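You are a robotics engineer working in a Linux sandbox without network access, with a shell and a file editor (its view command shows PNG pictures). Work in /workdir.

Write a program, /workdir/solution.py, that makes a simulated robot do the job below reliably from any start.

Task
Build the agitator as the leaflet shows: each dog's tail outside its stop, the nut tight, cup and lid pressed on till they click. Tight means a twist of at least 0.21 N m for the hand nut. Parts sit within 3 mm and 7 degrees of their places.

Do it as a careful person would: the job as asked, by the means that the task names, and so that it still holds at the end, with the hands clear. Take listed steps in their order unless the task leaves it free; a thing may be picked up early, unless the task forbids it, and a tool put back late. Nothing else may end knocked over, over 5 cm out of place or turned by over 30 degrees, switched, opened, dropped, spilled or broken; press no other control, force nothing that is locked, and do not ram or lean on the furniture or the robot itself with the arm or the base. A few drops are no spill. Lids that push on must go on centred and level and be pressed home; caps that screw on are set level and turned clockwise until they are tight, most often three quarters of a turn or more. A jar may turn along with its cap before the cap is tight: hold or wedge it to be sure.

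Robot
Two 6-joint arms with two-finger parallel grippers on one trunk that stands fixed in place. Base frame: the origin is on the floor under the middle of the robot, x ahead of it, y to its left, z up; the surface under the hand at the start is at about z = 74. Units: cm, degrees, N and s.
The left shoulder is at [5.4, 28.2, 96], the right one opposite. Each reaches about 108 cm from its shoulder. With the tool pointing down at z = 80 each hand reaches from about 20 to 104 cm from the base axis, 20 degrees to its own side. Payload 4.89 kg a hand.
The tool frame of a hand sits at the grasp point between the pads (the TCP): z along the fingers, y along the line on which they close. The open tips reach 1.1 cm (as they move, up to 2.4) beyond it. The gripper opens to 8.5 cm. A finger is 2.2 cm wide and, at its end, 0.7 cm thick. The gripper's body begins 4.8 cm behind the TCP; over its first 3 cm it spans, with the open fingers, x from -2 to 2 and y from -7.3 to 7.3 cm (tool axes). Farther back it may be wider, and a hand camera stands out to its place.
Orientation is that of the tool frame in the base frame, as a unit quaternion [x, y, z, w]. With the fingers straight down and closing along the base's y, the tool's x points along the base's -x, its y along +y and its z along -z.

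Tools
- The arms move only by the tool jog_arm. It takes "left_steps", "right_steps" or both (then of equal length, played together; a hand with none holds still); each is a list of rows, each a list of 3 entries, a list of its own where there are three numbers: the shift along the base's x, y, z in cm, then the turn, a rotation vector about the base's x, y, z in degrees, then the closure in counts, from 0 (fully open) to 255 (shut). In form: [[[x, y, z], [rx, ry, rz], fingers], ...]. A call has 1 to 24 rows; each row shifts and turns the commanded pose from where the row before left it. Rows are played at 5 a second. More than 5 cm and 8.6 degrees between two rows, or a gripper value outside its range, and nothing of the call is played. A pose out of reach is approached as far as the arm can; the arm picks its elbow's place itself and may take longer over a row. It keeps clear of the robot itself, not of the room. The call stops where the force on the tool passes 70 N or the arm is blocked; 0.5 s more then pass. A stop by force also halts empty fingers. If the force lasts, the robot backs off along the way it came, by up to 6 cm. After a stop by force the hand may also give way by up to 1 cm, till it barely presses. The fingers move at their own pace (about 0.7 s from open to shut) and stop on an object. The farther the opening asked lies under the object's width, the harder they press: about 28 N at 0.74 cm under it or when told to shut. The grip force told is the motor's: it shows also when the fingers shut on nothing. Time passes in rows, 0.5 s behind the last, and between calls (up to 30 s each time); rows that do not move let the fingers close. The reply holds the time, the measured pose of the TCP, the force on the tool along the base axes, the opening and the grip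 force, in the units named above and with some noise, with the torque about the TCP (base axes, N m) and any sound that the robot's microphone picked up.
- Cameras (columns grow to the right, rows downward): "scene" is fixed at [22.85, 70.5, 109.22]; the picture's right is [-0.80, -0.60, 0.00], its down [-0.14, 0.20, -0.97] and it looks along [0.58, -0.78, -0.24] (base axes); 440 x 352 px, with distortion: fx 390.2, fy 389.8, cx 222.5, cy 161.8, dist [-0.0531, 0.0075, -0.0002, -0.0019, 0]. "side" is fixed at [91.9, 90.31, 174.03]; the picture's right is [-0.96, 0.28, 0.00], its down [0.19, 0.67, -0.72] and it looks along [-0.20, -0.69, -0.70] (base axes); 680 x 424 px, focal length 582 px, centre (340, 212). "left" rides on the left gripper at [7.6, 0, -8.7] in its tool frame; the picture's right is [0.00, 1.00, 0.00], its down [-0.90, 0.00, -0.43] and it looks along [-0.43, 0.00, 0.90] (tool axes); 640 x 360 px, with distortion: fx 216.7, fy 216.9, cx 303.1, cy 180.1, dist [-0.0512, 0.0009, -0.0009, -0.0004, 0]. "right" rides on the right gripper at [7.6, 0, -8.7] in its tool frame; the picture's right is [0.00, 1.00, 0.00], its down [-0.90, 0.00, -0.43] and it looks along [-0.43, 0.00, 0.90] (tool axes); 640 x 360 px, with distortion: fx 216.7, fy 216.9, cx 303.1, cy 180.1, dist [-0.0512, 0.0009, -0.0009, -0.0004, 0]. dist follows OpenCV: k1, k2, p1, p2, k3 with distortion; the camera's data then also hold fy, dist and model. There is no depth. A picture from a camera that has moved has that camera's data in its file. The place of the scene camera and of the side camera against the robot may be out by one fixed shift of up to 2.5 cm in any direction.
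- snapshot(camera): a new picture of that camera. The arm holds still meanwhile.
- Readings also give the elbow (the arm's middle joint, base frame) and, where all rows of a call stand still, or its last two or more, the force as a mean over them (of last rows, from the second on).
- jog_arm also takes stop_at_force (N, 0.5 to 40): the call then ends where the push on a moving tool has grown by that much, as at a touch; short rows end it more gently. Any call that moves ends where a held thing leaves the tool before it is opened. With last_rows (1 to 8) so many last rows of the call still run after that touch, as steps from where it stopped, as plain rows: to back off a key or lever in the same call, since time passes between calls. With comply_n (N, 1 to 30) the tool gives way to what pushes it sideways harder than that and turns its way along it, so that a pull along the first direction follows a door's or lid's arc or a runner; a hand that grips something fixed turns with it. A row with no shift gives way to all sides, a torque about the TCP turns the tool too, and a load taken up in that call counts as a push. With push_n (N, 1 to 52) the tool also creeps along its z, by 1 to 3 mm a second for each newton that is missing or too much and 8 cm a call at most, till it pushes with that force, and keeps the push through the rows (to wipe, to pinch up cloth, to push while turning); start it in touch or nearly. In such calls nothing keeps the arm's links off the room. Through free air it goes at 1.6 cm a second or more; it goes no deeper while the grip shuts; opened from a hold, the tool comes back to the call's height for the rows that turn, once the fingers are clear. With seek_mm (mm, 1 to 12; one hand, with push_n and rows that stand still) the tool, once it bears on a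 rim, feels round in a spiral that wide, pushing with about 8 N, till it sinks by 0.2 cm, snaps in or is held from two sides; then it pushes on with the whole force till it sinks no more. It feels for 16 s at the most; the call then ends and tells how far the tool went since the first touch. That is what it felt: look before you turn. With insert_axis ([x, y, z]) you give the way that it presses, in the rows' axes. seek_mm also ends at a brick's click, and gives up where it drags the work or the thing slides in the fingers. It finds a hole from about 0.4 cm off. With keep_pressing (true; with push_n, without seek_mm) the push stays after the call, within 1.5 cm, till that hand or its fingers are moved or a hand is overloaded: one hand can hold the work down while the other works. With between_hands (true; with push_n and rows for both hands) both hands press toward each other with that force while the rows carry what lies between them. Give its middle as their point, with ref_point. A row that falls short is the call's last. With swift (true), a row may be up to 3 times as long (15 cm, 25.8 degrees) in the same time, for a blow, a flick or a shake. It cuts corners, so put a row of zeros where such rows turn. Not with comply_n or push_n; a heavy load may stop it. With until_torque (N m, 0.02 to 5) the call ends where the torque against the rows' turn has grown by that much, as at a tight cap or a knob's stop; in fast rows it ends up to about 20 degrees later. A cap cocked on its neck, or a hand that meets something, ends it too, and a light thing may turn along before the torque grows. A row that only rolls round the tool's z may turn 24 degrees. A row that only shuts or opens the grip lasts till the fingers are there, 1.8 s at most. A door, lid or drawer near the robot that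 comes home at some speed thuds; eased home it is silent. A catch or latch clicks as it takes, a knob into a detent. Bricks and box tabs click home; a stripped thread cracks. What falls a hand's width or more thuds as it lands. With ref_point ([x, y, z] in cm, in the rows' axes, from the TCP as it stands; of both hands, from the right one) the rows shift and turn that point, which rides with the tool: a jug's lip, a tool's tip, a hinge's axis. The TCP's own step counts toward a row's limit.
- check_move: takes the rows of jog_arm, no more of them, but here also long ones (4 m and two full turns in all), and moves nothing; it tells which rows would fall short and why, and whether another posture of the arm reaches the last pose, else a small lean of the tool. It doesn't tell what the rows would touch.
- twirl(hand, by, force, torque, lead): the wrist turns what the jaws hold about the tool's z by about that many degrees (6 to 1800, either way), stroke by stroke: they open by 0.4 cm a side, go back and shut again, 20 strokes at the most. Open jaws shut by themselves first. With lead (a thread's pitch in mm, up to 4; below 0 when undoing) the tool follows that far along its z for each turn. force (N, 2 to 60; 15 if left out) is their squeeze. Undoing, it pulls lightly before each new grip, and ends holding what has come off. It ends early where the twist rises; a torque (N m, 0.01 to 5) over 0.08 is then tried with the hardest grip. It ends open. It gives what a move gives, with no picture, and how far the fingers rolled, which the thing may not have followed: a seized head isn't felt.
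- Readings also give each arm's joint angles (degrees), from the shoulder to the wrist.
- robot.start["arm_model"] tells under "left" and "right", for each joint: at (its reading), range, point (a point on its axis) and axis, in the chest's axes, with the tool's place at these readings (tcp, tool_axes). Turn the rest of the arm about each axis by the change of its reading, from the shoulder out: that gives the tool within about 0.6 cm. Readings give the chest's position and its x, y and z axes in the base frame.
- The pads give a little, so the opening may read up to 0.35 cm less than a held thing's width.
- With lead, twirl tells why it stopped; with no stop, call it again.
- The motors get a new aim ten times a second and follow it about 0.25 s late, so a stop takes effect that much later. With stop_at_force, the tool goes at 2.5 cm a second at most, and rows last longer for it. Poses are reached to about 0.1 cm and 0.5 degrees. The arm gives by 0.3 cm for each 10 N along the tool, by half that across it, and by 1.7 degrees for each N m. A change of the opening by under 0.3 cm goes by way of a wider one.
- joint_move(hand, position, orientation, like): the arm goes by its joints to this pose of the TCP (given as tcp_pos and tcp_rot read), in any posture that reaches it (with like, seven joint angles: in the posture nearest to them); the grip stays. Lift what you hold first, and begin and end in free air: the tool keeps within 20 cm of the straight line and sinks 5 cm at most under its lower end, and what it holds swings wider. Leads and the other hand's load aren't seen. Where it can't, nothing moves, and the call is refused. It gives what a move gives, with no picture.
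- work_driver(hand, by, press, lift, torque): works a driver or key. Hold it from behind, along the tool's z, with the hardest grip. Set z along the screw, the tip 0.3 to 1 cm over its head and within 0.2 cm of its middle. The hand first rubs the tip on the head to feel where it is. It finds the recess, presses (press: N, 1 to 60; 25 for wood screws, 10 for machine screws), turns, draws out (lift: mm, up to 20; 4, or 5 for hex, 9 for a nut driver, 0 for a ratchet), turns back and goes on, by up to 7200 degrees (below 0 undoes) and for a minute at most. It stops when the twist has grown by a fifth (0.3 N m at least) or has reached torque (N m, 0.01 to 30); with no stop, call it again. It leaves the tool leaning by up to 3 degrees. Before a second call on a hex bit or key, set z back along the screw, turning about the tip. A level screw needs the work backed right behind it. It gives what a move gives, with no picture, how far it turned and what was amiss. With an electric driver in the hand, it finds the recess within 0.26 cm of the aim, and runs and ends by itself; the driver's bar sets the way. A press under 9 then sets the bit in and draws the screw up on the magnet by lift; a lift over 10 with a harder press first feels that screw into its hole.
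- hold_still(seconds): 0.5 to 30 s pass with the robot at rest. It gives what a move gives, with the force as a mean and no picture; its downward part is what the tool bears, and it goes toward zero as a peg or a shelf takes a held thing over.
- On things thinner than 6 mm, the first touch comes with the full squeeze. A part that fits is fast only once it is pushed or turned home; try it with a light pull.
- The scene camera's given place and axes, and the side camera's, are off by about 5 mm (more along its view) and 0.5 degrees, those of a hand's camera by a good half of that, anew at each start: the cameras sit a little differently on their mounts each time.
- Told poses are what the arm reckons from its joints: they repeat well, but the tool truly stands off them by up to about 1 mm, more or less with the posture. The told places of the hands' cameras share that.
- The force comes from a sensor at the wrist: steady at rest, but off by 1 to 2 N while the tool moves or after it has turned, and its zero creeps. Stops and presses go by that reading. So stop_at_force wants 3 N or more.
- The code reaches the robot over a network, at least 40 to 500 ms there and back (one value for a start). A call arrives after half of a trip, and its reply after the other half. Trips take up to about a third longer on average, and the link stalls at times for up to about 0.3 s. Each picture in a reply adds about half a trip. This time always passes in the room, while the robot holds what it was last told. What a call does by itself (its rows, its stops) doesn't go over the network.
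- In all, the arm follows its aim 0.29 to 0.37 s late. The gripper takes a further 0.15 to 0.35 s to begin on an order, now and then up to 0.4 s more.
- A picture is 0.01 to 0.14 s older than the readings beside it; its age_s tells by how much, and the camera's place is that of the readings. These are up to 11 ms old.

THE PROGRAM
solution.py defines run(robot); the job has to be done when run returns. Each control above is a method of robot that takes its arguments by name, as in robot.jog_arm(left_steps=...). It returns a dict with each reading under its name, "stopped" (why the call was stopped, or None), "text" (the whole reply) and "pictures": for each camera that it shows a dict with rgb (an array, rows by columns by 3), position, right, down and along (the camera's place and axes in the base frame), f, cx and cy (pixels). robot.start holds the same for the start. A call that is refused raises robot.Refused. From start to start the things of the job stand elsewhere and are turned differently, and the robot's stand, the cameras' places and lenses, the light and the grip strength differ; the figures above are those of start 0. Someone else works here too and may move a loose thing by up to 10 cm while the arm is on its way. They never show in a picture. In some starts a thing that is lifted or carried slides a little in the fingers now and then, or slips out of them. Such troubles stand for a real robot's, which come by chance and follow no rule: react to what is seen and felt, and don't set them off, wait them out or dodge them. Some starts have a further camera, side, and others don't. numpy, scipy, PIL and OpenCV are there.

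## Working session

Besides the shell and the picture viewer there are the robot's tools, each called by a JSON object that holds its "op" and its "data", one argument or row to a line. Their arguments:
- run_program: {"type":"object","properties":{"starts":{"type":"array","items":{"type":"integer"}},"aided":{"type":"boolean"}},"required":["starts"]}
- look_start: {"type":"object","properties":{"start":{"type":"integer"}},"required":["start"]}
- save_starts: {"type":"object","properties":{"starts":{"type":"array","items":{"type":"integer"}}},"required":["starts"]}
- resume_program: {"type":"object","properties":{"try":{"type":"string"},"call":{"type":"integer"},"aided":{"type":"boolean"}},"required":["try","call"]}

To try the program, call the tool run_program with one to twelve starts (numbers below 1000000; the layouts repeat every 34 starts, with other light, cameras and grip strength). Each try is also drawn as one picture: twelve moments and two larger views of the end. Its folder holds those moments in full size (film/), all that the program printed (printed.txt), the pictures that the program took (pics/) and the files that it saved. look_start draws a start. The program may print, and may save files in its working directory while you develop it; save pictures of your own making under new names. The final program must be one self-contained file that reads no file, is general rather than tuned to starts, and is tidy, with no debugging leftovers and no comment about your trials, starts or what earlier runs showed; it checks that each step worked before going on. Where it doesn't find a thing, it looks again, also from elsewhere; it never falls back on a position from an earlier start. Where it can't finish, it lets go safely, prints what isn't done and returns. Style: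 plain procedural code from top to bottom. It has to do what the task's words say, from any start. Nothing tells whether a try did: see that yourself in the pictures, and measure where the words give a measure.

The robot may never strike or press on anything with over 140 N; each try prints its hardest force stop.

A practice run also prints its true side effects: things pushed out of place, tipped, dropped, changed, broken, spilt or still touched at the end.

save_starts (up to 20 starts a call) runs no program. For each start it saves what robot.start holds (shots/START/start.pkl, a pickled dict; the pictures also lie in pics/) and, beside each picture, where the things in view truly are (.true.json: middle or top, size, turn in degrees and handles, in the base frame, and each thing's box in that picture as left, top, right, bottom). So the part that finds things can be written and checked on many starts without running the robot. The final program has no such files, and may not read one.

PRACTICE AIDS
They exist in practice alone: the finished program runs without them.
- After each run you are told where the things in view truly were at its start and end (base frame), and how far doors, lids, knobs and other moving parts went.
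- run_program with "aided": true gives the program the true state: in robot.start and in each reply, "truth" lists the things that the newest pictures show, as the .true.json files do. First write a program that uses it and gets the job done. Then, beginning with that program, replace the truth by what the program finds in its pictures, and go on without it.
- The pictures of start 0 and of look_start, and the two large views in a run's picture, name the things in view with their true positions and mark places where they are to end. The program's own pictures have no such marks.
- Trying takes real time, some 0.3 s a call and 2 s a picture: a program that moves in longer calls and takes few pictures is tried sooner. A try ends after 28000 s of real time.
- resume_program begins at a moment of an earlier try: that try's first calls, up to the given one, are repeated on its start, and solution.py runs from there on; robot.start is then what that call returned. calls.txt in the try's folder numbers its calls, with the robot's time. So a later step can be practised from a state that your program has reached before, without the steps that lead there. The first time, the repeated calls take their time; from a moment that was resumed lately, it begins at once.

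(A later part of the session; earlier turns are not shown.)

```bash
cd /workdir && cat src/e_find.py
```

```text
# ---------------------------------------------------------------- finding the things

# the round edges (radius, height) that give each kind away, in the order in which they are sought
RIMS = dict(base=[(11.18, 0.45)], cup=[(4.6, 8.45)], auger=[(4.38, 9.65), (1.73, 8.5)], lid=[(4.745, 0.88)],
            disc=[(3.69, 1.0), (1.25, 2.15)], cam=[(3.79, 0.4), (0.85, 1.4)], ring=[(2.88, 0.85), (1.81, 0.85)],
            rest=[(1.47, 0.75), (1.0, 0.75)], nut=[(1.39, 1.5), (1.39, 0.4)], dog=[(0.6, 1.8)])
# where the hands look from, about the base: ahead, aside, heading, lean
LOOKOUTS = ((-4, 14, 0, 0), (-8, 8, -10, 30), (-8, 22, -70, 20), (-6, 32, 20, -15), (-6, 22, 80, 15), (-12, 20, 140, 0))
CAMERA_PLAY = (0.4, 0.4, 0.4, 0.5, 0.5, 0.5)
CELL, PAD_GIVE = 0.25, 0.07
UNSTEADY = ("disc", "lying auger", "low lying auger")
NEARBY = level_grid(0.6, 0.06)


def level_map(centre, forward, ahead, aside):
    """The points of a level map; its columns run forward, its rows to the left."""
    x, y = np.meshgrid(np.arange(-ahead, ahead, CELL), np.arange(-aside, aside, CELL))
    return (centre + np.dstack([x, y, 0 * x]) @ turn_z(forward).T).astype(np.float32)


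def on_ground(points):
    """The points, lifted or lowered onto the board or the base's foot."""
    inside = radius_of("base") - np.linalg.norm((points - the("base")["pos"])[..., :2], axis=-1)
    return points + (state["board"] - points[..., 2] + np.where(inside > 0, 0.45 + 0.1 * inside, 0))[..., None] * UP


def from_above(view, points):
    pixels = project(view, points)
    return sample(view["image"], pixels), sample(view["free"], pixels)


def rim_map(views, points, kind, blur):
    """How well the views show the round edges of a kind at each place."""
    score = 0
    for radius, height in RIMS[kind]:
        grain, seen = 0, 0
        for view in views:
            image, free = from_above(view, points + height * UP)
            power, direction = slopes(image)
            grain = grain + direction * (free / (power + 8 * view["noise"] ** 2))[..., None]
            seen = seen + free
        count = int((radius + 3 * blur) / CELL) + 1
        x, y = np.mgrid[-count:count + 1, -count:count + 1][::-1] * CELL
        band = np.exp(-0.5 * ((np.hypot(x, y) - radius) / blur) ** 2)
        band, angle = band / band.sum(), 2 * np.arctan2(y, x)
        match = sum(cv2.filter2D(grain[..., k], -1, band * wave(angle)) for k, wave in enumerate((np.cos, np.sin)))
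        score = score + match / (cv2.filter2D(seen, -1, band) + 1.5)
    return score / len(RIMS[kind])


def colour_map(views, points):
    """The mean colour at each place, as a multiple of the board's."""
    board = level_map(state["middle"], state["forward"], 15, 40)[::4, ::4]
    total, seen = np.full(points.shape, 0.1), 0.1
    for view in views:
        plain, shown = from_above(view, board)
        if shown.sum() > 200:
            image, free = from_above(view, points)
            total += image / (np.median(plain[shown > 0.9], axis=0) + 2) * free[..., None]
            seen = seen + free[..., None]
    return (total / seen).astype(np.float32)


def peaks(score, points, count):
    best = (score == cv2.dilate(score, np.ones((7, 7)))) & (score > 0)
    return points[best][np.argsort(-score[best])[:count]]


def free_places(points, radius, but=None):
    """Where a part of this radius would not stand in a thing that is known."""
    free = np.ones(points.shape[:2], bool)
    for thing in standing():
        x, y, _ = np.moveaxis((points - thing["pos"]) @ thing["rot"], 2, 0)
        if thing["kind"] == "leaflet":
            free &= (x < 0.5 - radius) | (abs(y) > 20.5 + radius)
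        elif thing is but:
            free &= np.hypot(x, y) > 5 + radius
        elif thing["place"] == "table" or thing["kind"] == "base":
            free &= np.hypot(x, y) > (0.6 if own_kind(thing["kind"]) == "dog" else radius_of(thing["kind"])) + radius - 0.4
    return free


def merit(views, group):
    """The share of a group's edges that the views show, all in all."""
    shares, counts = np.array([agreement(view, group) for view in views]).T
    return float(shares @ counts / (counts.sum() + 20))


def settle_on(views, group, slack, reaches=(3, 2, 1.5)):
    """Turns and shifts a group on the board until it suits the nearest views; returns its merit."""
    views, kind = sorted(views, key=lambda view: np.linalg.norm(view["pos"] - group[0]["pos"]))[:8], group[0]["kind"]
    period = 360 if "lying" in kind else dict(base=90, cam=90, dog=360).get(kind, 0)
    options, shifts = [], level_grid(slack, 0.15)
    for yaw in np.unique(np.arange(-12, 12) * period / 24):
        score = scan(views, moved(group, np.array([0, 0, 0, 0, 0, yaw])), shifts)
        options.append((score.max(), *shifts[score.argmax(), :5], yaw))
    displace(group, np.array(max(options)[1:]))
    fit(views, [group], (0.5, 0.5, 0, 0, 0, 5), reaches)
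    return merit(views, group)


def find_base(views, points):
    """Moves the base, with what is built on it, to where the views show it; returns whether they do."""
    best, group = 0.25, assembly()
    for spot in peaks(rim_map(views, points, "base", 0.5), points, 3):
        trial = moved(group, np.array([*(spot - group[0]["pos"])[:2], 0, 0, 0, 0]))
        score = settle_on(views, trial, 0.3, (7, 5, 3, 2))
        if score > best:
            best = score
            for thing, found in zip(group, trial):
                thing.update(found)
    return best > 0.25


def find_strip(values, points, low, high, rim):
    """The place and yaw at which a box of the map stands out most over a wider box; and by how much."""
    cells, options = np.dstack(np.mgrid[-100:101, -100:101][::-1] * CELL), []
    for yaw in range(-16, 17):
        spots = cells @ turn_z(yaw)[:2, :2]
        strip = ((spots > low) & (spots < high)).all(2)
        border = ((spots > np.add(low, rim[:2])) & (spots < np.add(high, rim[2:]))).all(2) & ~strip
        contrast = cv2.filter2D(values, -1, strip / strip.sum() - border / border.sum())
        options.append((contrast.max(), state["forward"] + yaw, tuple(points.reshape(-1, 3)[contrast.argmax()])))
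    return max(options)


def find_leaflet(views, points):
    """The leaflet's foot shows as a long bright strip."""
    bright = np.where(free_places(points, 1.0), np.minimum(colour_map(views, points)[..., 0], 2.0), 1.0)
    _, yaw, spot = find_strip(bright, points, (0, -21), (3, 21), (-3, -3, 0, 3))
    leaflet = new_thing("leaflet", spot, yaw)
    fit(views, [[leaflet]], (1, 1, 0, 0, 0, 2), (8, 5, 3, 2))
    return leaflet


def find_wall(views):
    """A wall stands where the green bench ends on the right."""
    points = level_map(state["middle"] + turn_z(state["forward"]) @ [0, -60, -1], state["forward"], 35, 25)
    colour = colour_map(views, points)
    green = np.clip(2 * colour[..., 1] / (colour[..., 0] + colour[..., 2]) - 1, 0, 0.25)
    contrast, yaw, spot = find_strip(green, points, (-16, 0), (16, 3), (0, -3, 0, 0))
    if contrast > 0.08:
        note_wall(spot, yaw)


def identify(views, part, kinds, slack):
    """Settles a part as each of the kinds, and keeps the one that suits the views best; returns its merit."""
    results = []
    for kind in kinds:
        trial = dict(part, kind=kind, pos=on_ground(part["pos"]), rot=np.eye(3))
        results.append((settle_on(views, [trial], slack), dict(trial)))
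        if kind in UNSTEADY or flat_distance(trial["pos"], the("base")["pos"]) < radius_of("base") + radius_of(kind):
            fit(views, [[trial]], (0.3, 0.3, 0.3, 6, 6, 5), (5, 3, 2, 1.5))
            results.append((merit(views, [trial]) - 0.08, trial))
    score, best = max(results, key=lambda result: result[0])
    part.update(best)
    return score


def likely_places(views, points, kind):
    """How much each place looks like a part of a kind; the small parts are told by their colours."""
    views = [past_things(view, standing()) for view in views]
    score = free_places(points, RIMS[kind][0][0], the("base")) * (1 if kind == "dog" else rim_map(views, points, kind, 0.15))
    if kind not in ("dog", "rest", "nut"):
        return score
    red, _, blue = cv2.split(cv2.GaussianBlur(colour_map(views, points + 1.0 * UP), (0, 0), 1.5))
    orange = (red - blue) / (red + blue)
    specks = cv2.morphologyEx(np.maximum(orange, 0), cv2.MORPH_TOPHAT, np.ones((17, 17)))
    return score * dict(dog=specks - 0.3, rest=cv2.blur(orange, (11, 11)) > 0.04, nut=red < 0.8)[kind]


def find_parts(views, points):
    """Finds the parts that lie on the board, the large ones first."""
    points = on_ground(points)
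    for kind in list(RIMS)[1:]:
        wanted = 4 if kind == "dog" else 1
        if len(standing(kind)) == wanted:
            continue
        found = [new_thing(kind, spot) for spot in peaks(likely_places(views, points, kind), points, wanted + 3)]
        kinds, slack = (["dog", "lying dog"], 0.9) if kind == "dog" else ([kind], 0.15)
        merits = [identify(views, part, kinds, slack) for part in found]
        for k in np.argsort(merits)[::-1]:
            if merits[k] > dict(rest=0.55, dog=0.3).get(kind, 0.4) and len(standing(kind)) < wanted \
                    and all(flat_distance(found[k]["pos"], other["pos"]) > 1.1 for other in loose(kind)):
                state["things"].append(found[k])


def odd_places(views, points, kind):
    """How much something unknown of the size of a kind stands out from the board at each place."""
    colour = colour_map([past_things(view, standing()) for view in views], points + 0.5 * top_of(kind) * UP)
    odd = np.minimum(abs(np.log(colour + 0.02)).max(2), 0.4) * free_places(points, 1.0, the("base"))
    size = radius_of(kind) / CELL
    return cv2.GaussianBlur(odd, (0, 0), 0.6 * size) - cv2.GaussianBlur(odd, (0, 0), 1.2 * size)


def find_fallen(views, kind):
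    """Finds a part however it lies."""
    state["things"] = [thing for thing in state["things"] if own_kind(thing["kind"]) != kind]
    points = on_ground(level_map(state["middle"], state["forward"], 35, 65))
    spots = list(peaks(likely_places(views, points, kind), points, 3))
    if kind != "nut":
        spots += list(peaks(odd_places(views, points, kind), points, 5))
    found = [new_thing(kind, spot) for spot in spots]
    kinds = [name for name in SHAPES if own_kind(name) == kind]
    merits = [identify(views, part, kinds, 0.5 * radius_of(kind)) for part in found]
    if max(merits, default=0) > 0.4:
        state["things"].append(found[np.argmax(merits)])


def find_stray(view):
    """The outline of something orange on the assembly that is no seated dog, or None."""
    points = the("base")["pos"] + (SEAT["dog"] + 1.2) * UP + 0.3 * level_map(np.zeros(3), 0, 19, 19)
    image, free = from_above(past_things(view, standing("dog")), points)
    orange = (image[..., 0] - image[..., 2]) / (image[..., 0] + image[..., 2] + 1)
    count, labels = cv2.connectedComponents(((orange - np.median(orange)) * free > 0.17).astype(np.uint8))
    blobs = [points[labels == label] for label in range(1, count)]
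    blobs = [blob for blob in blobs if len(blob) * (0.3 * CELL) ** 2 > 0.6 and flat_distance(blob.mean(0), the("base")["pos"]) < 4.4]
    return max(blobs, key=len, default=None)


def inspect(dog):
    """Looks at a dog from close by, to see how it lies."""
    view = look(go_over(dog["pos"] + DOG_HEIGHT * UP, 12, standing()))
    if identify([view], dog, ["dog", "lying dog"], 1.5) < 0.35:
        raise Trouble("a dog is not where it was")
    if dog["kind"] == "dog" and rim_brightness(view, dog) < 0.73:
        dog["kind"] = "upturned dog"
    dog["inspected"] = True


def rim_brightness(view, dog):
    """How bright the rim of a dog's hole is, from 0 as the hole to 1 as the head; on its underside it is a dark chamfer."""
    rings = np.array([np.insert(radius * circle(1)[1], 2, DOG_HEIGHT, axis=1) for radius in (0.1, 0.32, 0.44)])
    hole, rim, head = sample(view["image"], project(view, dog["pos"] + rings @ dog["rot"].T), cv2.INTER_CUBIC)[..., 0].mean(1)
    return (rim - hole) / max(head - hole, 1.0)


def look_round(variation):
    """Pictures of the whole board, from other places for each variation."""
    views = []
    for own, side in zip(HANDS, (1, -1)):
        hand = own if own in state["hands"] else state["hands"][0]
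        for k, (ahead, aside, heading, lean) in enumerate(LOOKOUTS):
            position = state["middle"] + turn_z(state["forward"]) @ [ahead, side * aside, 0]
            position += min(variation, 2) * 3.0 * turn_z(137.5 * (variation + k))[:, 0]
            position[2] = free_height() + 3.5
            rotation = tool_rotation(outward(hand, position) + side * heading, lean)
            for _ in range(40):
                if spare_reach(hand, position, rotation) < 3:
                    position -= turn_z(outward(hand, position))[:, 0]
                elif not has_room(hand, position, rotation):
                    position += 0.05 * (state["middle"] - position) * [1, 1, 0]
            travel(hand, position, rotation)
            views.append(look(hand))
    return views


def calibrate(views, groups, lift=0.0):
    """Finds how each hand's camera sits on its mount, from things seen from several sides."""
    for reaches in ((7, 5, 3), (3, 2, 1.5)):
        for hand in state["hands"]:
            fit([view for view in views if view["hand"] == hand], groups, (0.4, 0.4, lift, 0, 0, 2), reaches, CAMERA_PLAY)


def locate_base():
    """Finds the base roughly: from where the hands are, or else by looking out from higher up."""
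    views = [look(hand) for hand in HANDS]
    centre = np.mean([tool_pose(hand)[0] for hand in HANDS], axis=0)
    centre[2], forward = state["board"], bearing(centre)
    base = new_thing("base", centre, forward)
    state["things"] = [base]
    points = level_map(centre + 15 * turn_z(forward)[:, 0], forward, 50, 80)
    for swing in (0, -25, 25, None):
        if find_base(views, points):
            state.update(middle=base["pos"].copy(), forward=bearing(base["pos"]))
            state["hands"] = [hand for hand in HANDS if can_serve(hand)]
            note_wall(base["pos"] - 54 * turn_z(state["forward"])[:, 1], state["forward"])
            if not state["hands"]:
                raise Trouble("the base is out of reach")
            return
        if swing is not None:
            views = []
            for hand in HANDS:
                position = state["arms"][hand]["root"] + 52 * turn_z(forward + swing)[:, 0]
                position[2] = state["board"] + 38
                move(hand, [(position, tool_rotation(forward + swing, 10))])
                views.append(look(hand))
    raise Trouble("the base is not to be seen")


def can_serve(hand):
    return spare_reach(hand, state["middle"] + 28 * UP, tool_rotation(outward(hand, state["middle"]), 40)) > 1


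def go_over(spot, distance, things):
    """Brings a camera as steeply over a spot as it gets, at a distance; returns its hand."""
    options, things_round = [], [thing for thing in things if flat_distance(thing["pos"], spot) > 2]
    for hand, swing, lean in itertools.product(state["hands"], range(-135, 136, 15), range(-30, 41, 10)):
        rotation = tool_rotation(outward(hand, spot) + swing, lean)
        position = spot - rotation @ [7.6 - 0.2 * distance, 0, distance - 8.7]
        cost = pose_cost(hand, (position, rotation), max(0.0, free_height() + 3 - position[2]), opening(hand), things, 2.0)
        if cost is not None and not hidden(spot[None] - UP, position + rotation @ [7.6, 0, -8.7], things_round)[0]:
            options.append((cost + abs(lean + 10) + 10 * (hand != state["busy"]), hand, position, rotation))
    if not options:
        raise Trouble("no camera gets over the spot")
    _, hand, position, rotation = min(options, key=lambda option: option[0])
    travel(hand, position, rotation)
    return hand


def look_into():
    """A picture of the assembly from above."""
    return check_base(go_over(the("base")["pos"] + (free_height() - state["board"] - 4) * UP, 15, standing()))


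def check_base(hand):
    """Looks whether the base still stands where it stood, and follows it if it has shifted a little."""
    view, group = look(hand), assembly()
    displace(group, np.array([0, 0, state["board"] - group[0]["pos"][2], 0, 0, 0]))
    if follow(view, group, NEARBY, (0.5, 0.5, 0.1, 0, 0, 0))[0] < 0.25:
        raise Trouble("the base is not where it was")
    return view


def touch(height, radius):
    """Lowers shut fingers onto a round top over the base's middle; returns the hand and how high that top is."""
    hand, lean = upright_hand(the("base")["pos"] + max(height + 6, free_height() - state["board"] + 3) * UP, 0)
    rotation = tool_rotation(outward(hand, the("base")["pos"]), lean)
    offset = (height + min(radius, 1.1) * np.sin(np.radians(lean))) * UP - fingertip(0) * rotation[:, 2]
    ask_opening(hand, -1)
    travel(hand, the("base")["pos"] + offset + 3.5 * UP, rotation)
    check_base(hand)
    position = np.array([*the("base")["pos"][:2], state["board"]]) + offset
    settle(hand, position + 1.5 * UP, rotation, 0.1, 2)
    if not shift(hand, -3.0 * UP, 0.1, stop_at_force=4):
        raise Trouble("the fingers touched nothing over the base")
    return hand, height + tool_pose(hand)[0][2] - position[2]


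def survey(variation):
    """Looks over the board and finds the base and all that is not built on it yet."""
    state["things"] = assembly()
    views = look_round(variation)
    if not find_base(views, level_map(state["middle"], state["forward"], 35, 65)):
        raise Trouble("the base is not to be seen")
    base = the("base")
    if not state["measured"]:
        calibrate(views, [[base]], 1.0)
        state["board"] = state["middle"][2] = base["pos"][2]
        find_wall(views)
        seen_at = base["pos"].copy(), base["rot"].copy()
        hand, height = touch(STUD_TOP, 0.3)
        shift(hand, 3.0 * UP)
        state["board"] += height - STUD_TOP + PAD_GIVE
        base["pos"], base["rot"] = seen_at
        base["pos"][2] = state["middle"][2] = state["board"]
        calibrate(views, [[base]])
    points = level_map(state["middle"], state["forward"], 35, 65)
    state["things"].append(find_leaflet(views, points))
    find_parts(views, points)
    if not state["measured"]:
        calibrate(views, [[thing] for thing in standing() if SHAPES[thing["kind"]].get("walls")])
        state["measured"] = True
    return views
```

```bash
cd /workdir && cat src/b_vision.py; cat dev/dbg.py dev/r.py dev/build.py dev/lg.sh dev/ed.py
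```

```text
# ---------------------------------------------------------------- pictures

def slopes(image):
    """The strength of the edges in an image, and their direction as a vector at twice its angle."""
    gx, gy = (np.atleast_3d(cv2.Sobel(image, -1, *order, scale=0.125)) for order in ((1, 0), (0, 1)))
    return (gx * gx + gy * gy).sum(2), np.dstack([(gx * gx - gy * gy).sum(2), 2 * (gx * gy).sum(2)])


def edge_data(image):
    power, grain = slopes(image)
    noise = float(np.median(power)) + 0.05
    return dict(image=image, grain=grain / (power + 8 * noise)[..., None], noise=np.sqrt(noise))


def make_view(picture, hand):
    image = cv2.GaussianBlur(picture["rgb"].astype(np.float32), (0, 0), 0.7)
    view = dict(edge_data(image), hand=hand, lens=picture, tool=tool_pose(hand), width=opening(hand),
                pos=np.array(picture["position"], float),
                rot=np.array([picture["right"], picture["down"], picture["along"]], float).T)
    view["free"] = finger_mask(view)
    unclipped = image[image.max(2) < 250]
    white = np.median(unclipped[unclipped.sum(1) >= np.percentile(unclipped.sum(1), 92)], axis=0)
    view["orange"] = dict(view, **edge_data(image[..., 0] - image[..., 2] * (white[0] / white[2])))
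    return view


def suited(view, group):
    """The dogs stand out best where only the orange of a picture is kept."""
    return view["orange"] if own_kind(group[0]["kind"]) == "dog" else view


def camera_pose(view):
    error = state["camera_error"][view["hand"]]
    return view["pos"] + view["rot"] @ error[:3], view["rot"] @ turn(error[3:])


def to_pixels(view, local):
    lens = view["lens"]
    depth = np.maximum(local[..., 2], 0.5)
    x, y = np.clip(local[..., 0] / depth, -2.3, 2.3), np.clip(local[..., 1] / depth, -1.4, 1.4)
    k1, k2, p1, p2, k3 = map(float, lens.get("dist", [0] * 5))
    r = x * x + y * y
    scale = 1 + r * (k1 + r * (k2 + r * k3))
    return np.stack([lens["f"] * (x * scale + 2 * p1 * x * y + p2 * (r + 2 * x * x)) + lens["cx"],
                     lens.get("fy", lens["f"]) * (y * scale + p1 * (r + 2 * y * y) + 2 * p2 * x * y) + lens["cy"]], -1)


def project(view, points):
    position, rotation = camera_pose(view)
    return to_pixels(view, (points - position) @ rotation)


def sample(image, pixels, method=cv2.INTER_LINEAR):
    return cv2.remap(image, pixels.astype(np.float32), None, method)


def free_mask(view, bodies):
    """1 where a picture shows none of the convex bodies, each given by its corners; 0 on them and at the border."""
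    free = np.zeros(view["image"].shape[:2], np.uint8)
    free[1:-1, 1:-1] = 1
    for corners in bodies:
        cv2.fillConvexPoly(free, cv2.convexHull(np.round(project(view, corners)).astype(np.int32)), 0)
    return cv2.erode(free, np.ones((7, 7), np.uint8)).astype(np.float32)


def finger_mask(view):
    position, rotation = view["tool"]
    boxes = [np.array([(x, y, z) for x in (-half, half) for y, z in corners])
             for corners, half in gripper_pieces(view["width"])]
    return free_mask(view, [position + box @ rotation.T for box in boxes])


def past_things(view, things):
    """A view in which the tall ones among the things count as not seen."""
    tubes = []
    for thing in things:
        for x, y, _, outer, bottom, top in SHAPES[thing["kind"]]["solids"]:
            if thing["pos"][2] + top > state["board"] + 4:
                ends = [np.insert(circle(outer + 0.2, x, y)[0], 2, height, axis=1) for height in (bottom, top)]
                tubes.append(thing["pos"] + np.vstack(ends) @ thing["rot"].T)
    return dict(view, free=view["free"] * free_mask(view, tubes))


def model_edges(kind, eye):
    """Points and directions of the edges that face an eye, in the thing's own frame."""
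    points, directions = [], []

    def add_line(a, b, spacing):
        count = int(np.clip(np.linalg.norm(b - a) / spacing, 2, 20))
        points.append(a + np.outer((np.arange(count) + 1) / (count + 1), b - a))
        directions.append(np.tile((b - a) / np.linalg.norm(b - a), (count, 1)))

    low_walls = SHAPES[kind].get("low_walls", []) if eye[2] < 0.5 * np.hypot(*eye[:2]) else []
    for (outline, normals), top, bottom in SHAPES[kind]["walls"] + low_walls:
        facing = ((eye[:2] - outline) * normals).sum(1)
        along = np.stack([-normals[:, 1], normals[:, 0], 0 * facing], 1)
        for height, side in ((top, 1), (bottom, -1)):
            if height is not None:
                shown = (facing > 0) | (side * (eye[2] - height) > 0)
                points.append(np.insert(outline[shown], 2, height, axis=1))
                directions.append(along[shown])
        if None not in (top, bottom):
            for i in np.flatnonzero((facing > 0) != np.roll(facing > 0, 1)):
                spot = outline[i] + (outline[i - 1] - outline[i]) * facing[i] / (facing[i] - facing[i - 1])
                add_line(np.append(spot, bottom), np.append(spot, top), 0.3)
    for a, b, side in SHAPES[kind].get("lines", []):
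        if (eye - a) @ side > 0:
            add_line(a, b, 0.8)
    return np.vstack(points), np.vstack(directions)


def hidden(points, eye, things):
    """Which points lie behind one of the things."""
    result = np.zeros(len(points), bool)
    for thing in map(as_modelled, things):
        start = (points - thing["pos"]) @ thing["rot"]
        ray = (eye - points) @ thing["rot"]
        rise = np.where(abs(ray[:, 2]) < 1e-6, 1e-6, ray[:, 2])
        for x, y, inner, outer, bottom, top in SHAPES[thing["kind"]]["solids"]:
            ends = np.clip([(bottom + 0.03 - start[:, 2]) / rise, (top - 0.03 - start[:, 2]) / rise], 0, 1)
            enter, leave = ends.min(0), ends.max(0)
            offset = start[:, :2] - (x, y)
            nearest = np.clip(-(offset * ray[:, :2]).sum(1) / (ray[:, :2] ** 2).sum(1).clip(1e-9), enter, leave)
            radii = [np.hypot(*(offset + s[:, None] * ray[:, :2]).T) for s in (nearest, enter, leave)]
            result |= (leave > enter) & (radii[0] < outer - 0.04) & (np.maximum(*radii[1:]) > inner + 0.04)
    return result


def visible_edges(view, group):
    """The edges of a group of things that a view should show, in the base frame."""
    eye = camera_pose(view)[0]
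    points, directions = [], []
    for thing in map(as_modelled, group):
        p, d = model_edges(thing["kind"], (eye - thing["pos"]) @ thing["rot"])
        points.append(thing["pos"] + p @ thing["rot"].T)
        directions.append(d @ thing["rot"].T)
    points, directions = np.vstack(points), np.vstack(directions)
    others = [t for t in state["things"] if all(t["name"] != g["name"] for g in group)]
    shown = sample(view["free"], project(view, points)[None])[0] > 0.9
    shown &= ~hidden(points, eye, list(group) + others)
    return points[shown], directions[shown]


def pixel_normals(view, points, directions):
    pixels = project(view, points)
    along = project(view, points + 0.02 * directions) - pixels
    along /= np.linalg.norm(along, axis=1).clip(1e-9)[:, None]
    return pixels, np.stack([-along[:, 1], along[:, 0]], 1)


def find_edges(view, pixels, normals, reach):
    """How far along each normal the best edge lies (pixels), and how clear it is (0 to 1)."""
    steps = np.arange(-reach - 1, reach + 1.01, 0.25)
    line = pixels[:, None] + steps[None, :, None] * normals[:, None]
    along = normals[:, None, ::-1] * [1, -1]
    profile = np.atleast_3d(sum(sample(view["image"], line + k * along, cv2.INTER_CUBIC) for k in (-0.9, 0, 0.9)) / 3)
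    slope = np.linalg.norm(profile[:, 4:] - profile[:, :-4], axis=2)
    steps = steps[3:-3]
    peaks = (slope[:, 1:-1] >= slope[:, 2:]) & (slope[:, 1:-1] >= slope[:, :-2])
    merit = np.sqrt(slope[:, 1:-1]) * peaks * np.exp(-0.5 * (steps / reach) ** 2)
    best, rows = merit.argmax(1), np.arange(len(pixels))
    before, peak, after = (slope[rows, best + k] for k in range(3))
    offsets = steps[best] + 0.25 * np.clip(0.5 * (before - after) / np.minimum(before - 2 * peak + after, -1e-6), -1, 1)
    return offsets, (merit.max(1) > 0) * peak ** 3 / (peak ** 3 + (3.5 * view["noise"]) ** 3)


def pivot_of(group):
    """A group turns about its first member, a held part about the place where it is gripped."""
    return group[0]["pos"] + (group[0]["rot"] @ group[0]["grip"] if group[0]["place"] == "hand" else 0)


def displace(group, change):
    """Shifts (cm) and turns (degrees) a group of things."""
    pivot, rotation = pivot_of(group), turn(change[3:])
    for thing in group:
        thing["pos"] = pivot + change[:3] + rotation @ (thing["pos"] - pivot)
        thing["rot"] = rotation @ thing["rot"]


def moved(group, change):
    """A displaced copy of a group."""
    copy = [dict(thing) for thing in group]
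    displace(copy, change)
    return copy


def fit(views, groups, freedom, reaches=(3, 2, 1.5, 1.5), camera_freedom=(0,) * 6):
    """Moves the groups, and the camera on its mount, until their edges lie on those in the views.

    The freedoms are the expected errors: three in cm and three in degrees."""
    spread = np.concatenate([np.tile(freedom, len(groups)), camera_freedom]).astype(float)
    total = np.zeros(len(spread))
    for reach in reaches:
        rows, offsets, clarity = [np.zeros((0, len(spread)))], [[]], [[]]
        for view in views:
            eye, axes = camera_pose(view)
            for k, group in enumerate(groups):
                points, directions = visible_edges(view, group)
                if len(points) < 6:
                    continue
                pixels, normals = pixel_normals(view, points, directions)
                local = (points - eye) @ axes
                slope = np.stack([((to_pixels(view, local + 0.01 * axis) - pixels) * normals).sum(1) / 0.01
                                  for axis in np.eye(3)], 1)
                row = np.zeros((len(points), len(spread)))
                row[:, 6 * k:6 * k + 3] = slope @ axes.T
                row[:, 6 * k + 3:6 * k + 6] = np.radians(np.cross(points - pivot_of(group), slope @ axes.T))
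                row[:, -6:] = np.hstack([-slope, np.radians(np.cross(slope, local))])
                offset, clear = find_edges(suited(view, group), pixels, normals, reach)
                rows.append(row * spread)
                offsets.append(offset)
                clarity.append(clear)
        rows, offsets, clarity = np.vstack(rows), np.concatenate(offsets), np.concatenate(clarity)
        step = np.zeros(len(spread))
        for _ in range(6):
            weights = clarity / (1 + ((offsets - rows @ step) / (0.3 * reach)) ** 2)
            step = np.linalg.solve(rows.T @ (rows * weights[:, None]) + np.eye(len(spread)),
                                   rows.T @ (weights * offsets) - total)
        total += step
        for k, group in enumerate(groups):
            displace(group, (step * spread)[6 * k:6 * k + 6])
        state["camera_error"][views[0]["hand"]] += (step * spread)[-6:]


def agreement(view, group):
    """The share of a group's expected edges that the view shows, and how many were expected."""
    points, directions = visible_edges(view, group)
    if len(points) < 6:
        return 0.0, 0
    offsets, clarity = find_edges(suited(view, group), *pixel_normals(view, points, directions), 2.5)
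    return float(np.mean(clarity * np.exp(-0.5 * (offsets / 0.7) ** 2))), len(points)


def scan(views, group, changes):
    """A rough score for each of many small changes of a group's pose."""
    pivot, score, count = pivot_of(group), np.zeros(len(changes)), 15
    rotations = turn(changes[:, 3:]).transpose(0, 2, 1) if changes[:, 3:].any() else np.eye(3)
    for view in views:
        points, directions = (a[::1 + len(a) // 90] for a in visible_edges(view, group))
        if len(points) < 6:
            continue
        normals = pixel_normals(view, points, directions)[1]
        wanted = np.stack([normals[:, 0] ** 2 - normals[:, 1] ** 2, 2 * normals.prod(1)], 1)
        eye, axes = camera_pose(view)
        local = (points - pivot) @ (rotations @ axes) + ((pivot - eye + changes[:, :3]) @ axes)[:, None]
        pixels = to_pixels(view, local.astype(np.float32))
        score += ((sample(suited(view, group)["grain"], pixels) * wanted).sum(2) * sample(view["free"], pixels)).sum(1)
        count += len(points)
    return score / count


def level_grid(span, spacing):
    steps = np.arange(-round(span / spacing), round(span / spacing) + 1) * spacing
    return np.array([(x, y, 0, 0, 0, 0) for x in steps for y in steps], float)


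def follow(view, group, changes, freedom, tries=1, margin=0.02):
    """Fits a group from where it was expected, and from the likeliest changes if that is clearly better.

    Returns its agreement, and whether one of the changes was taken."""
    score, starts = scan([view], group, changes), [np.zeros(6)]
    scale = np.ptp(changes, axis=0).clip(1e-6)
    for _ in range(tries):
        starts.append(changes[score.argmax()])
        score[np.linalg.norm((changes - starts[-1]) / scale, axis=1) < 0.15] = -1
    results = []
    for start in starts:
        trial = moved(group, start)
        fit([view], [trial], freedom)
        size = start.any() + 2 * np.linalg.norm(start[:3]) + 0.1 * np.linalg.norm(start[3:])
        results.append((agreement(view, trial)[0] - margin * size, start.any(), trial))
    _, changed, best = max(results, key=lambda result: result[0])
    for thing, found in zip(group, best):
        thing.update(found)
    return agreement(view, group)[0], changed


# ================= practice hooks (never part of the final program)
import pickle, time, base64, zlib
LOG=open('log.txt','w'); D=dict(n=0,pic=0,truth=None,t0=time.time(),ims=[])
def log(*a):
    t=state.get('reading',{}).get('time_s',0)
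    LOG.write(f"[{D['n']:3d} {t:6.1f}] "+' '.join(str(np.round(x,2).tolist()) if isinstance(x,(np.ndarray,float,np.floating)) else str(x) for x in a)+'\n'); LOG.flush()
def say(*a):
    log(*a); print(D['n'],*[np.round(x,2).tolist() if isinstance(x,(np.ndarray,float,np.floating)) else x for x in a])
class Proxy:
    def __init__(s,r): s.r=r; s.start=r.start; s.Refused=r.Refused
    def __getattr__(s,name):
        def f(**k):
            r=getattr(s.r,name)(**k); D['n']+=1; D['sound']=D.get('sound',[])+([r['heard']] if r.get('heard') else [])
            if r.get('truth'): D['truth']=r['truth']
            h=k.get('hand') or ('left' if 'left_steps' in k else 'right' if 'right_steps' in k else None)
            if h and h+'_tcp_pos' in r:
                rows=k.get(h+'_steps'); opts={a:b for a,b in k.items() if not a.endswith('steps')}
                d=np.sum([x[0] for x in rows],0) if rows else ''; a=np.sum([x[1] for x in rows],0) if rows else ''
                extra={a:b for a,b in r.items() if not a.startswith(('left','right','chest','time_s','stopped','text','pictures','truth'))}
                state['reading']=r
                for a in extra:
                    if 'leant' in a: note('LEANT '+a)
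                log('  ',name,h[0],len(rows or []),d,np.round(a,1) if rows else '',rows[-1][2] if rows else '',opts or '','->',r[h+'_tcp_pos'],'F',r[h+'_wrist_force'],'T',r[h+'_ft_torque'],'w',r[h+'_gripper_width'],r[h+'_gripper_force'],('STOP '+r['stopped']) if r['stopped'] else '',extra or '')
                if name!='jog_arm' or 'seek_mm' in k: log(r['text'])
            return r
        return f
def true_pose(t):
    c=[from_truth(x) for x in D['truth'] or [] if NAMES.get(x['name'])==own_kind(t['kind'])]
    if not c: return None
    return min(c,key=lambda x:np.linalg.norm(x['pos']-t['pos']))
def vs_truth(t):
    x=true_pose(t)
    return '' if x is None else f" err {np.round(t['pos']-x['pos'],2).tolist()} {wrap(yaw_of(t['rot'])-yaw_of(x['rot']),360 if t['kind']=='dog' else 90):.1f} tilt {x['tilt']}"
_look=look
def look(hand):
    v=_look(hand); v['truth']=D['truth']; D['pic']+=1; v['id']=f"{D['pic']:03d}"
    keep={k:state[k] for k in('things','camera_error','board','held','gripped','middle','forward','hands') if k in state}
    pickle.dump(dict(pic=v['lens'],hand=hand,tool=v['tool'],width=v['width'],state=keep,truth=D['truth'],call=D['n']),open(f"v{v['id']}.pkl",'wb'))
    log('look',v['id'],hand,'noise',v['noise'],'mount',(v['pos']-v['tool'][0])@v['tool'][1])
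    return v
def report(views,groups,before):
    for g,(p,r) in zip(groups,before):
        t=g[0]; log('fit',views[-1].get('id'),t['kind'],t['place'],'by',t['pos']-p,np.round(turn_vector(t['rot']@r.T),1),'at',t['pos'],np.round(turn_vector(t['rot']@turn_z(-yaw_of(t['rot'])))[:2],1),round(yaw_of(t['rot']),1),'agree',np.array(agreement(views[-1],g)),vs_truth(t))
    v=views[-1]; v.setdefault('groups',[]); v['groups']+=[g for g in groups if not any(g[0] is x[0] for x in v['groups'])]
    if 'id' in v: cv2.imwrite(f"o{v['id']}.jpg",draw_view(v,v['groups'],sc=2,text=v['id']),[1,90])
_fit=fit; _follow=follow
def fit(views,groups,freedom,*a,**k):
    before=[(g[0]['pos'].copy(),g[0]['rot'].copy()) for g in groups]; _fit(views,groups,freedom,*a,**k)
    if not D.get('quiet'): report(views,groups,before)
def follow(view,group,*a,**k):
    before=[(group[0]['pos'].copy(),group[0]['rot'].copy())]; q=D.get('quiet'); D['quiet']=1; r=_follow(view,group,*a,**k); D['quiet']=q
    if not q: report([view],[group],before)
    return r
def checkpoint(tag):
    keep={k:v for k,v in state.items() if k not in('robot','balls','views')}
    pickle.dump(dict(state=keep,call=D['n'],step=D.get('step')),open(f'ck_{tag}.pkl','wb')); log('CHECKPOINT',tag)
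def restore(robot,blob):
    c=pickle.loads(zlib.decompress(base64.b64decode(blob))); state.update(c['state']); D['n']=c['call']; D['step']=c.get('step')
    state.update(robot=Proxy(robot),balls={})
    state['reading']=robot.start if 'left_tcp_pos' in robot.start else state['reading']; D['truth']=robot.start.get('truth')
    for i,t in enumerate(state['things']): t.setdefault('name',100+i)

def wrapf(name,before=None,after=None):
    f=globals()[name]
    def g(*a,**k):
        if before: before(*a,**k)
        r=f(*a,**k)
        if after: after(r,*a,**k)
        return r
    globals()[name]=g
def quiet(name):
    f=globals()[name]
    def g(*a,**k):
        q=D.get('quiet'); D['quiet']=1
        try: return f(*a,**k)
        finally: D['quiet']=q
    globals()[name]=g
for n in ('identify','find_base','calibrate','find_leaflet','find_parts','find_fallen'): quiet(n)
def brief(p): return f"{p['hand'][0]}{p['lean']}{'T' if p['lean']==-50 else 'p' if p['way'].aside and p['way'].width>2 else ''}/{p['cost']:.0f}{'R' if 'rest' in p else ''}"
D['line']=[]
def note(x): D['line'].append(x); log('NOTE',x)
def flush():
    if D['line']: _print(' '.join(D['line'])); D['line']=[]
_print=print
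def print(*a):
    log('PRINT',*a); D['line'].append('['+' '.join(a).replace('the ','').replace(' out of fingers','')+']')
wrapf('do_step',lambda kind,count:(D.update(step=STEPS.index((kind,count))),checkpoint(kind+str(count)),note(f"| {D['n']}:{kind}")))
wrapf('pick',lambda p:(log('PLAN',{a:b for a,b in p.items() if a!='part'}),note(brief(p))),lambda r,p:D.update(grip=state['reading'][p['hand']+'_gripper_force'],low=0))
wrapf('lower',lambda h,p,z,*a:D.update(low=D.get('low',0)+(a[-1]==5)))
wrapf('insert',None,lambda r,p:note(f"x{D['low']} {height_of(p['part'])-RELEASE[p['part']['kind']]:+.2f}"))
_merit=merit
def merit(views,group):
    D['merit']=_merit(views,group); return D['merit']
wrapf('is_seated',None,lambda r,views,part:(log('SEATED',r,part['kind'],'merit',D['merit'],vs_truth(part)),note(f"m{D['merit']:.2f}{'' if r else '!'}")))
wrapf('crooked_dog',None,lambda r:note(f"crook{r[0]:.1f}"))
def after_identify(r,views,part,kinds,slack):
    if len(views)==1:
        v=views[0]; t=true_pose(part); log('IDENT',v['id'],part['kind'],r,part['pos'],round(yaw_of(part['rot'])),'up',part['rot'][:,2],vs_truth(part)); (r<.45 or part['kind']!='dog' or (t and t['tilt'])) and note(f"i{part['kind'][0]}{r:.2f}"+(f"({t['tilt']})" if t and t['tilt'] else ''))
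        cv2.imwrite(f"o{v['id']}.jpg",draw_view(v,[[part]],sc=2,text=v['id']),[1,90])
wrapf('identify',None,after_identify)
wrapf('rim_brightness',None,lambda r,view,dog:(log('HOLE',view['id'],(true_pose(dog) or {}).get('tilt'),dog['pos'],yaw_of(dog['rot']),'ratio',r),r<0.8 and note(f'h{r:.2f}')))
def rel(p):
    part=p['part']; e=part['pos']-target_of(part['kind'],p['target'],0)[0]; h=yaw_of(tool_pose(p['hand'])[1]@FLIP)
    log('REL',part['kind'],brief(p),p['way'].heading,'tries',D['low'],'hand frame',(e@turn_z(h))[:2],'part frame',(e@part['rot'])[:2])
wrapf('insert',None,lambda r,p:rel(p))
def odd(r,v):
    T={}
    for x in r:
        for t in x.get('truth') or []:
            if NAMES.get(t['name']) not in (None,'leaflet','base') and (t['tilt']>4 or not 74.85<t['foot_top_z'][0]<75.05) and t['foot_top_z'][0]<84: T[NAMES[t['name']],tuple(t['centre'])]=t['tilt']
    if T: note('ODD'+str(T).replace(' ',''))
wrapf('survey',None,odd)
wrapf('stroke',None,lambda r,h,lean,angle,*a:(log('STROKE',h,lean,angle,r),D.setdefault('tw',[]).append((angle,r))))
wrapf('tighten',None,lambda r:note(f"grip {D.get('grip')} strokes {len(D['tw'])} "+','.join(f'{t:.2f}' for a,t in D['tw'] if a<50)))
wrapf('touch',None,lambda r,h,rad:note(f't{r[1]-h:+.2f}'))
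wrapf('survey',lambda v:note(f"S{v}@{D['n']}"),lambda r,v:[log('FOUND',t['kind'],t['place'],t['pos'],round(yaw_of(t['rot']),1),'merit',merit(r,[t])) for t in state['things']]+[log('board',state['board'],'cam',*state['camera_error'].values(),'wall',*state['wall'])])
wrapf('find_fallen',None,lambda r,views,kind:note('F:'+','.join(f"{t['kind']}{merit(views,[t]):.2f}" for t in standing(kind))))
wrapf('find_stray',None,lambda r,view:r is not None and note(f"stray v{view['id']} {len(r)*(0.3*CELL)**2:.1f}"))
wrapf('clear_stray',None,lambda r,o,v:note('cleared'))
wrapf('grip',lambda p:log('GRIP',{a:b for a,b in p.items() if a not in('part','rest','place')}))
_run=run
def run(robot):
    D['truth']=robot.start.get('truth')
    try:
        if 'BLOB' in globals():
            restore(robot,BLOB); resumed()
        else: _run(Proxy(robot))
    finally:
        note(f"| end {D['n']} {state['reading']['time_s']:.0f}s {D.get('sound')}"); flush()

def resumed():
    left=list(itertools.dropwhile(lambda step: do_step(*step), STEPS[D['step']:D['step']+int(globals().get('COUNT',99))]))
    free_hand(); park(state['busy']); print('left',left)
# build.py [main.py [checkpoint.pkl]] : without arguments the clean program
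import sys,glob,base64,zlib,pickle
s=''.join(open(f).read() for f in sorted(glob.glob('/workdir/src/*.py')))
if len(sys.argv)>1:
    s+='\n\n'+open('/workdir/dev/draw.py').read()+open('/workdir/dev/dbg.py').read()
    if len(sys.argv)>2:
        b=open(sys.argv[2],'rb').read(); s+=f'\nBLOB={base64.b64encode(zlib.compress(b))!r}\n'; print('resume at call',pickle.loads(b)['call'])
    s+=open(sys.argv[1]).read()
open('/workdir/solution.py','w').write(s); compile(s,'solution.py','exec'); print(len(s.splitlines()),'lines')
#!/bin/bash
awk -F'[][]' -v a=$2 -v b=$3 '{n=$2+0} n>=a && n<=b' /workdir/runs/$1/log.txt | grep -v "\] look \|CHECKPOINT" | sed 's/; the commanded pose is now the measured one//; s/(the readings are from after the stop)//; s/\[0.0, 0.0, 0.0\]/0/g; s/{.stop_at_force.: \([0-9]*\)}/sf\1/; s/jog_arm //; s/stopped in row/row/; s/, /,/g' | cut -c1-${4:-210}
A,B,C,P,E,F,G=[f'/workdir/src/{x}' for x in('a_model.py','b_vision.py','c_arm.py','d_plan.py','e_find.py','f_steps.py','g_run.py')]
def sub(f,a,b,n=1):
    s=open(f).read(); assert a in s,(f,a); open(f,'w').write(s.replace(a,b,n))
def setdef(f,name,text):
    import re
    s=open(f).read(); m=re.search(r'^def %s\(.*?(?=^\S|\Z)'%name,s[s.index('def %s('%name):].replace('def %s('%name,'def %s('%name,1),re.S|re.M)
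    i=s.index('def %s('%name); j=i+4
    m=re.search(r'^\S',s[j:][s[j:].index('\n'):],re.M)
    end=len(s) if not m else j+s[j:].index('\n')+m.start()
    tail='\n\n\n' if m else '\n'
    open(f,'w').write(s[:i]+(text.strip('\n')+tail if text else '')+s[end:])
```

```bash
cd /workdir && grep -n "STROKE" runs/028_start126/log.txt | cut -c1-80 | tail -32; grep -n "push_n" runs/028_start126/log.txt | tail -16 | sed 's/jog_arm //' | cut -c1-260
```

```text
505:[296  517.0] STROKE right 14 100 0.05
511:[301  527.4] STROKE right 14 100 0.01
517:[306  538.3] STROKE right 14 100 0.03
523:[311  548.8] STROKE right 14 100 0.03
529:[316  559.4] STROKE right 14 100 0.03
535:[321  570.0] STROKE right 14 100 0.0
541:[326  580.5] STROKE right 14 100 0.06
547:[331  591.4] STROKE right 14 100 0.02
552:[335  601.4] STROKE right 14 100 0.03
558:[340  612.2] STROKE right 14 100 0.01
563:[344  621.9] STROKE right 14 100 0.04
569:[349  632.6] STROKE right 14 100 0.04
574:[353  642.2] STROKE right 14 100 0.03
579:[357  651.7] STROKE right 14 100 0.03
584:[361  661.3] STROKE right 14 100 0.04
589:[365  671.0] STROKE right 14 100 0.02
596:[371  683.0] STROKE right 14 100 0.02
603:[377  694.7] STROKE right 14 100 0.03
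608:[381  704.3] STROKE right 14 100 0.04
615:[387  714.0] STROKE right 14 100 0.25
621:[392  723.6] STROKE right 14 30 0.14
626:[396  733.4] STROKE right 14 30 0.16
631:[400  742.3] STROKE right 14 30 0.18
637:[405  752.1] STROKE right 14 30 0.17
643:[410  762.7] STROKE right 14 30 0.16
648:[414  771.5] STROKE right 14 30 0.16
654:[419  781.2] STROKE right 14 30 0.21
660:[424  791.3] STROKE right 14 30 0.18
665:[428  800.6] STROKE right 14 30 0.22
671:[433  810.3] STROKE right 14 30 0.24
678:[439  821.4] STROKE right 14 30 0.27
683:[443  830.7] STROKE right 14 30 0.25
594:[370  680.7]    r 13 [0.0, 0.0, 0.0] [0.0, 0.0, -93.6] 255 {'push_n': 6, 'until_torque': 0.25, 'ref_point': [0.0543459563800468, 0.1647337577449619, -1.946341305436036]} -> [88.04, -9.0, 100.6] F [-6.2, 4.2, 5.7] T [-0.22, -0.24, -0.01] w 2.76 25.0  
601:[376  692.6]    r 13 [0.0, 0.0, 0.0] [0.0, 0.0, -93.6] 255 {'push_n': 6, 'until_torque': 0.25, 'ref_point': [0.0543459563800468, 0.1647337577449619, -1.946341305436036]} -> [87.99, -8.98, 100.66] F [-1.5, 2.3, 5.9] T [-0.08, -0.33, 0.02] w 2.72 25.2  
606:[380  702.5]    r 13 [0.0, 0.0, 0.0] [0.0, 0.0, -93.6] 255 {'push_n': 6, 'until_torque': 0.25, 'ref_point': [0.0543459563800468, 0.1647337577449619, -1.946341305436036]} -> [88.04, -9.03, 100.71] F [-4.4, 3.7, 5.4] T [-0.1, -0.37, 0.0] w 2.79 25.1  
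613:[386  712.6]    r 13 [0.0, 0.0, 0.0] [0.0, 0.0, -93.6] 255 {'push_n': 6, 'until_torque': 0.25, 'ref_point': [0.0543459563800468, 0.1647337577449619, -1.946341305436036]} -> [88.02, -9.27, 100.69] F [-0.8, -0.9, 2.2] T [-0.05, -0.07, -0.26] w 2.68 25.1 STOP
619:[391  721.7]    r 15 [0.0, 0.0, 0.0] [0.0, 0.0, -30.0] 255 {'push_n': 6, 'until_torque': 0.4, 'ref_point': [0.13900500298161944, 0.10377043442963796, -1.946341305436036]} -> [88.06, -9.15, 100.56] F [-1.3, -0.2, 5.7] T [-0.1, -0.24, 0.09] w 2.79 24.4  
624:[395  731.3]    r 15 [0.0, 0.0, 0.0] [0.0, 0.0, -30.0] 255 {'push_n': 6, 'until_torque': 0.4, 'ref_point': [0.13900500298161944, 0.10377043442963796, -1.946341305436036]} -> [88.15, -9.22, 100.57] F [-3.1, 0.5, 6.4] T [-0.08, -0.23, 0.12] w 2.79 24.6  
629:[399  740.8]    r 15 [0.0, 0.0, 0.0] [0.0, 0.0, -30.0] 255 {'push_n': 6, 'until_torque': 0.4, 'ref_point': [0.13900500298161944, 0.10377043442963796, -1.946341305436036]} -> [88.08, -9.18, 100.54] F [-2.9, -0.6, 4.4] T [-0.06, -0.33, 0.14] w 2.79 24.4  
635:[404  750.7]    r 15 [0.0, 0.0, 0.0] [0.0, 0.0, -30.0] 255 {'push_n': 6, 'until_torque': 0.4, 'ref_point': [0.13900500298161944, 0.10377043442963796, -1.946341305436036]} -> [88.1, -9.17, 100.42] F [-2.1, 0.2, 5.2] T [-0.22, -0.16, 0.11] w 2.79 24.2  
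641:[409  761.0]    r 15 [0.0, 0.0, 0.0] [0.0, 0.0, -30.0] 255 {'push_n': 6, 'until_torque': 0.4, 'ref_point': [0.13900500298161944, 0.10377043442963796, -1.946341305436036]} -> [88.06, -9.16, 100.47] F [-4.7, -0.8, 4.6] T [-0.1, -0.22, 0.12] w 2.79 25.0  
646:[413  770.0]    r 15 [0.0, 0.0, 0.0] [0.0, 0.0, -30.0] 255 {'push_n': 6, 'until_torque': 0.4, 'ref_point': [0.13900500298161944, 0.10377043442963796, -1.946341305436036]} -> [88.14, -9.2, 100.55] F [-5.9, 2.6, 5.6] T [-0.08, -0.19, 0.1] w 2.79 25.1  
652:[418  779.9]    r 15 [0.0, 0.0, 0.0] [0.0, 0.0, -30.0] 255 {'push_n': 6, 'until_torque': 0.4, 'ref_point': [0.13900500298161944, 0.10377043442963796, -1.946341305436036]} -> [88.06, -9.17, 100.57] F [-1.4, 0.5, 5.2] T [-0.08, -0.17, 0.18] w 2.79 24.8  
658:[423  789.4]    r 15 [0.0, 0.0, 0.0] [0.0, 0.0, -30.0] 255 {'push_n': 6, 'until_torque': 0.4, 'ref_point': [0.13900500298161944, 0.10377043442963796, -1.946341305436036]} -> [88.1, -9.2, 100.5] F [-4.0, 2.0, 4.5] T [-0.27, -0.23, 0.11] w 2.79 24.6  
663:[427  798.6]    r 15 [0.0, 0.0, 0.0] [0.0, 0.0, -30.0] 255 {'push_n': 6, 'until_torque': 0.4, 'ref_point': [0.13900500298161944, 0.10377043442963796, -1.946341305436036]} -> [88.03, -9.19, 100.5] F [-2.7, 2.8, 4.2] T [-0.05, -0.24, 0.16] w 2.79 24.5  
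669:[432  809.0]    r 15 [0.0, 0.0, 0.0] [0.0, 0.0, -30.0] 255 {'push_n': 6, 'until_torque': 0.4, 'ref_point': [0.13900500298161944, 0.10377043442963796, -1.946341305436036]} -> [88.13, -9.16, 100.57] F [-1.9, -1.2, 4.4] T [-0.09, -0.23, 0.19] w 2.79 24.7  
676:[438  819.4]    r 15 [0.0, 0.0, 0.0] [0.0, 0.0, -30.0] 255 {'push_n': 6, 'until_torque': 0.4, 'ref_point': [0.13900500298161944, 0.10377043442963796, -1.946341305436036]} -> [88.13, -9.16, 100.47] F [-2.2, -0.2, 5.9] T [-0.11, -0.25, 0.22] w 2.79 24.8  
681:[442  828.8]    r 15 [0.0, 0.0, 0.0] [0.0, 0.0, -30.0] 255 {'push_n': 6, 'until_torque': 0.4, 'ref_point': [0.13900500298161944, 0.10377043442963796, -1.946341305436036]} -> [88.05, -9.15, 100.57] F [-2.0, 2.7, 5.5] T [-0.17, -0.22, 0.21] w 2.79 24.6  
```

```bash
cd /workdir && for s in 124 125 126 127 128 129 130 131 132 133 134 135; do echo -n "$s: "; grep "STROKE" runs/028_start$s/log.txt | awk '{printf "%s%s:%s:%s ", substr($(NF-3),1,1),$(NF-2),$(NF-1),$NF}' | rev | cut -c1-200 | rev; echo; grep -o "grip [0-9.]* strokes [0-9]*" runs/028_start$s/log.txt | head -1; done; ls runs/028_start126 | grep -v "^[ov][0-9]"
```

```text
124: 
grip 20.4 strokes 27
125: 
grip 37.2 strokes 27
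126: 
grip 24.8 strokes 36
127: 
grip 36.6 strokes 27
128: 
grip 41.7 strokes 27
129: 
grip 29.6 strokes 27
130: 
grip 41.7 strokes 27
131: 
grip 33.9 strokes 27
132: 
grip 26.9 strokes 27
133: 
grip 39.2 strokes 27
134: 
grip 33.4 strokes 27
135: 
grip 30.9 strokes 27
calls.txt
ck_auger1.pkl
ck_cam1.pkl
ck_cup1.pkl
ck_disc1.pkl
ck_dog1.pkl
ck_dog2.pkl
ck_dog3.pkl
ck_dog4.pkl
ck_lid1.pkl
ck_nut1.pkl
ck_ring1.pkl
film
film.png
log.txt
pics
printed.txt
solution.pybash: rev: command not found
bash: rev: command not found
bash: rev: command not found
bash: rev: command not found
bash: rev: command not found
bash: rev: command not found
bash: rev: command not found
bash: rev: command not found
bash: rev: command not found
bash: rev: command not found
bash: rev: command not found
bash: rev: command not found
bash: rev: command not found
bash: rev: command not found
bash: rev: command not found
bash: rev: command not found
bash: rev: command not found
bash: rev: command not found
bash: rev: command not found
bash: rev: command not found
bash: rev: command not found
bash: rev: command not found
bash: rev: command not found
bash: rev: command not found
```

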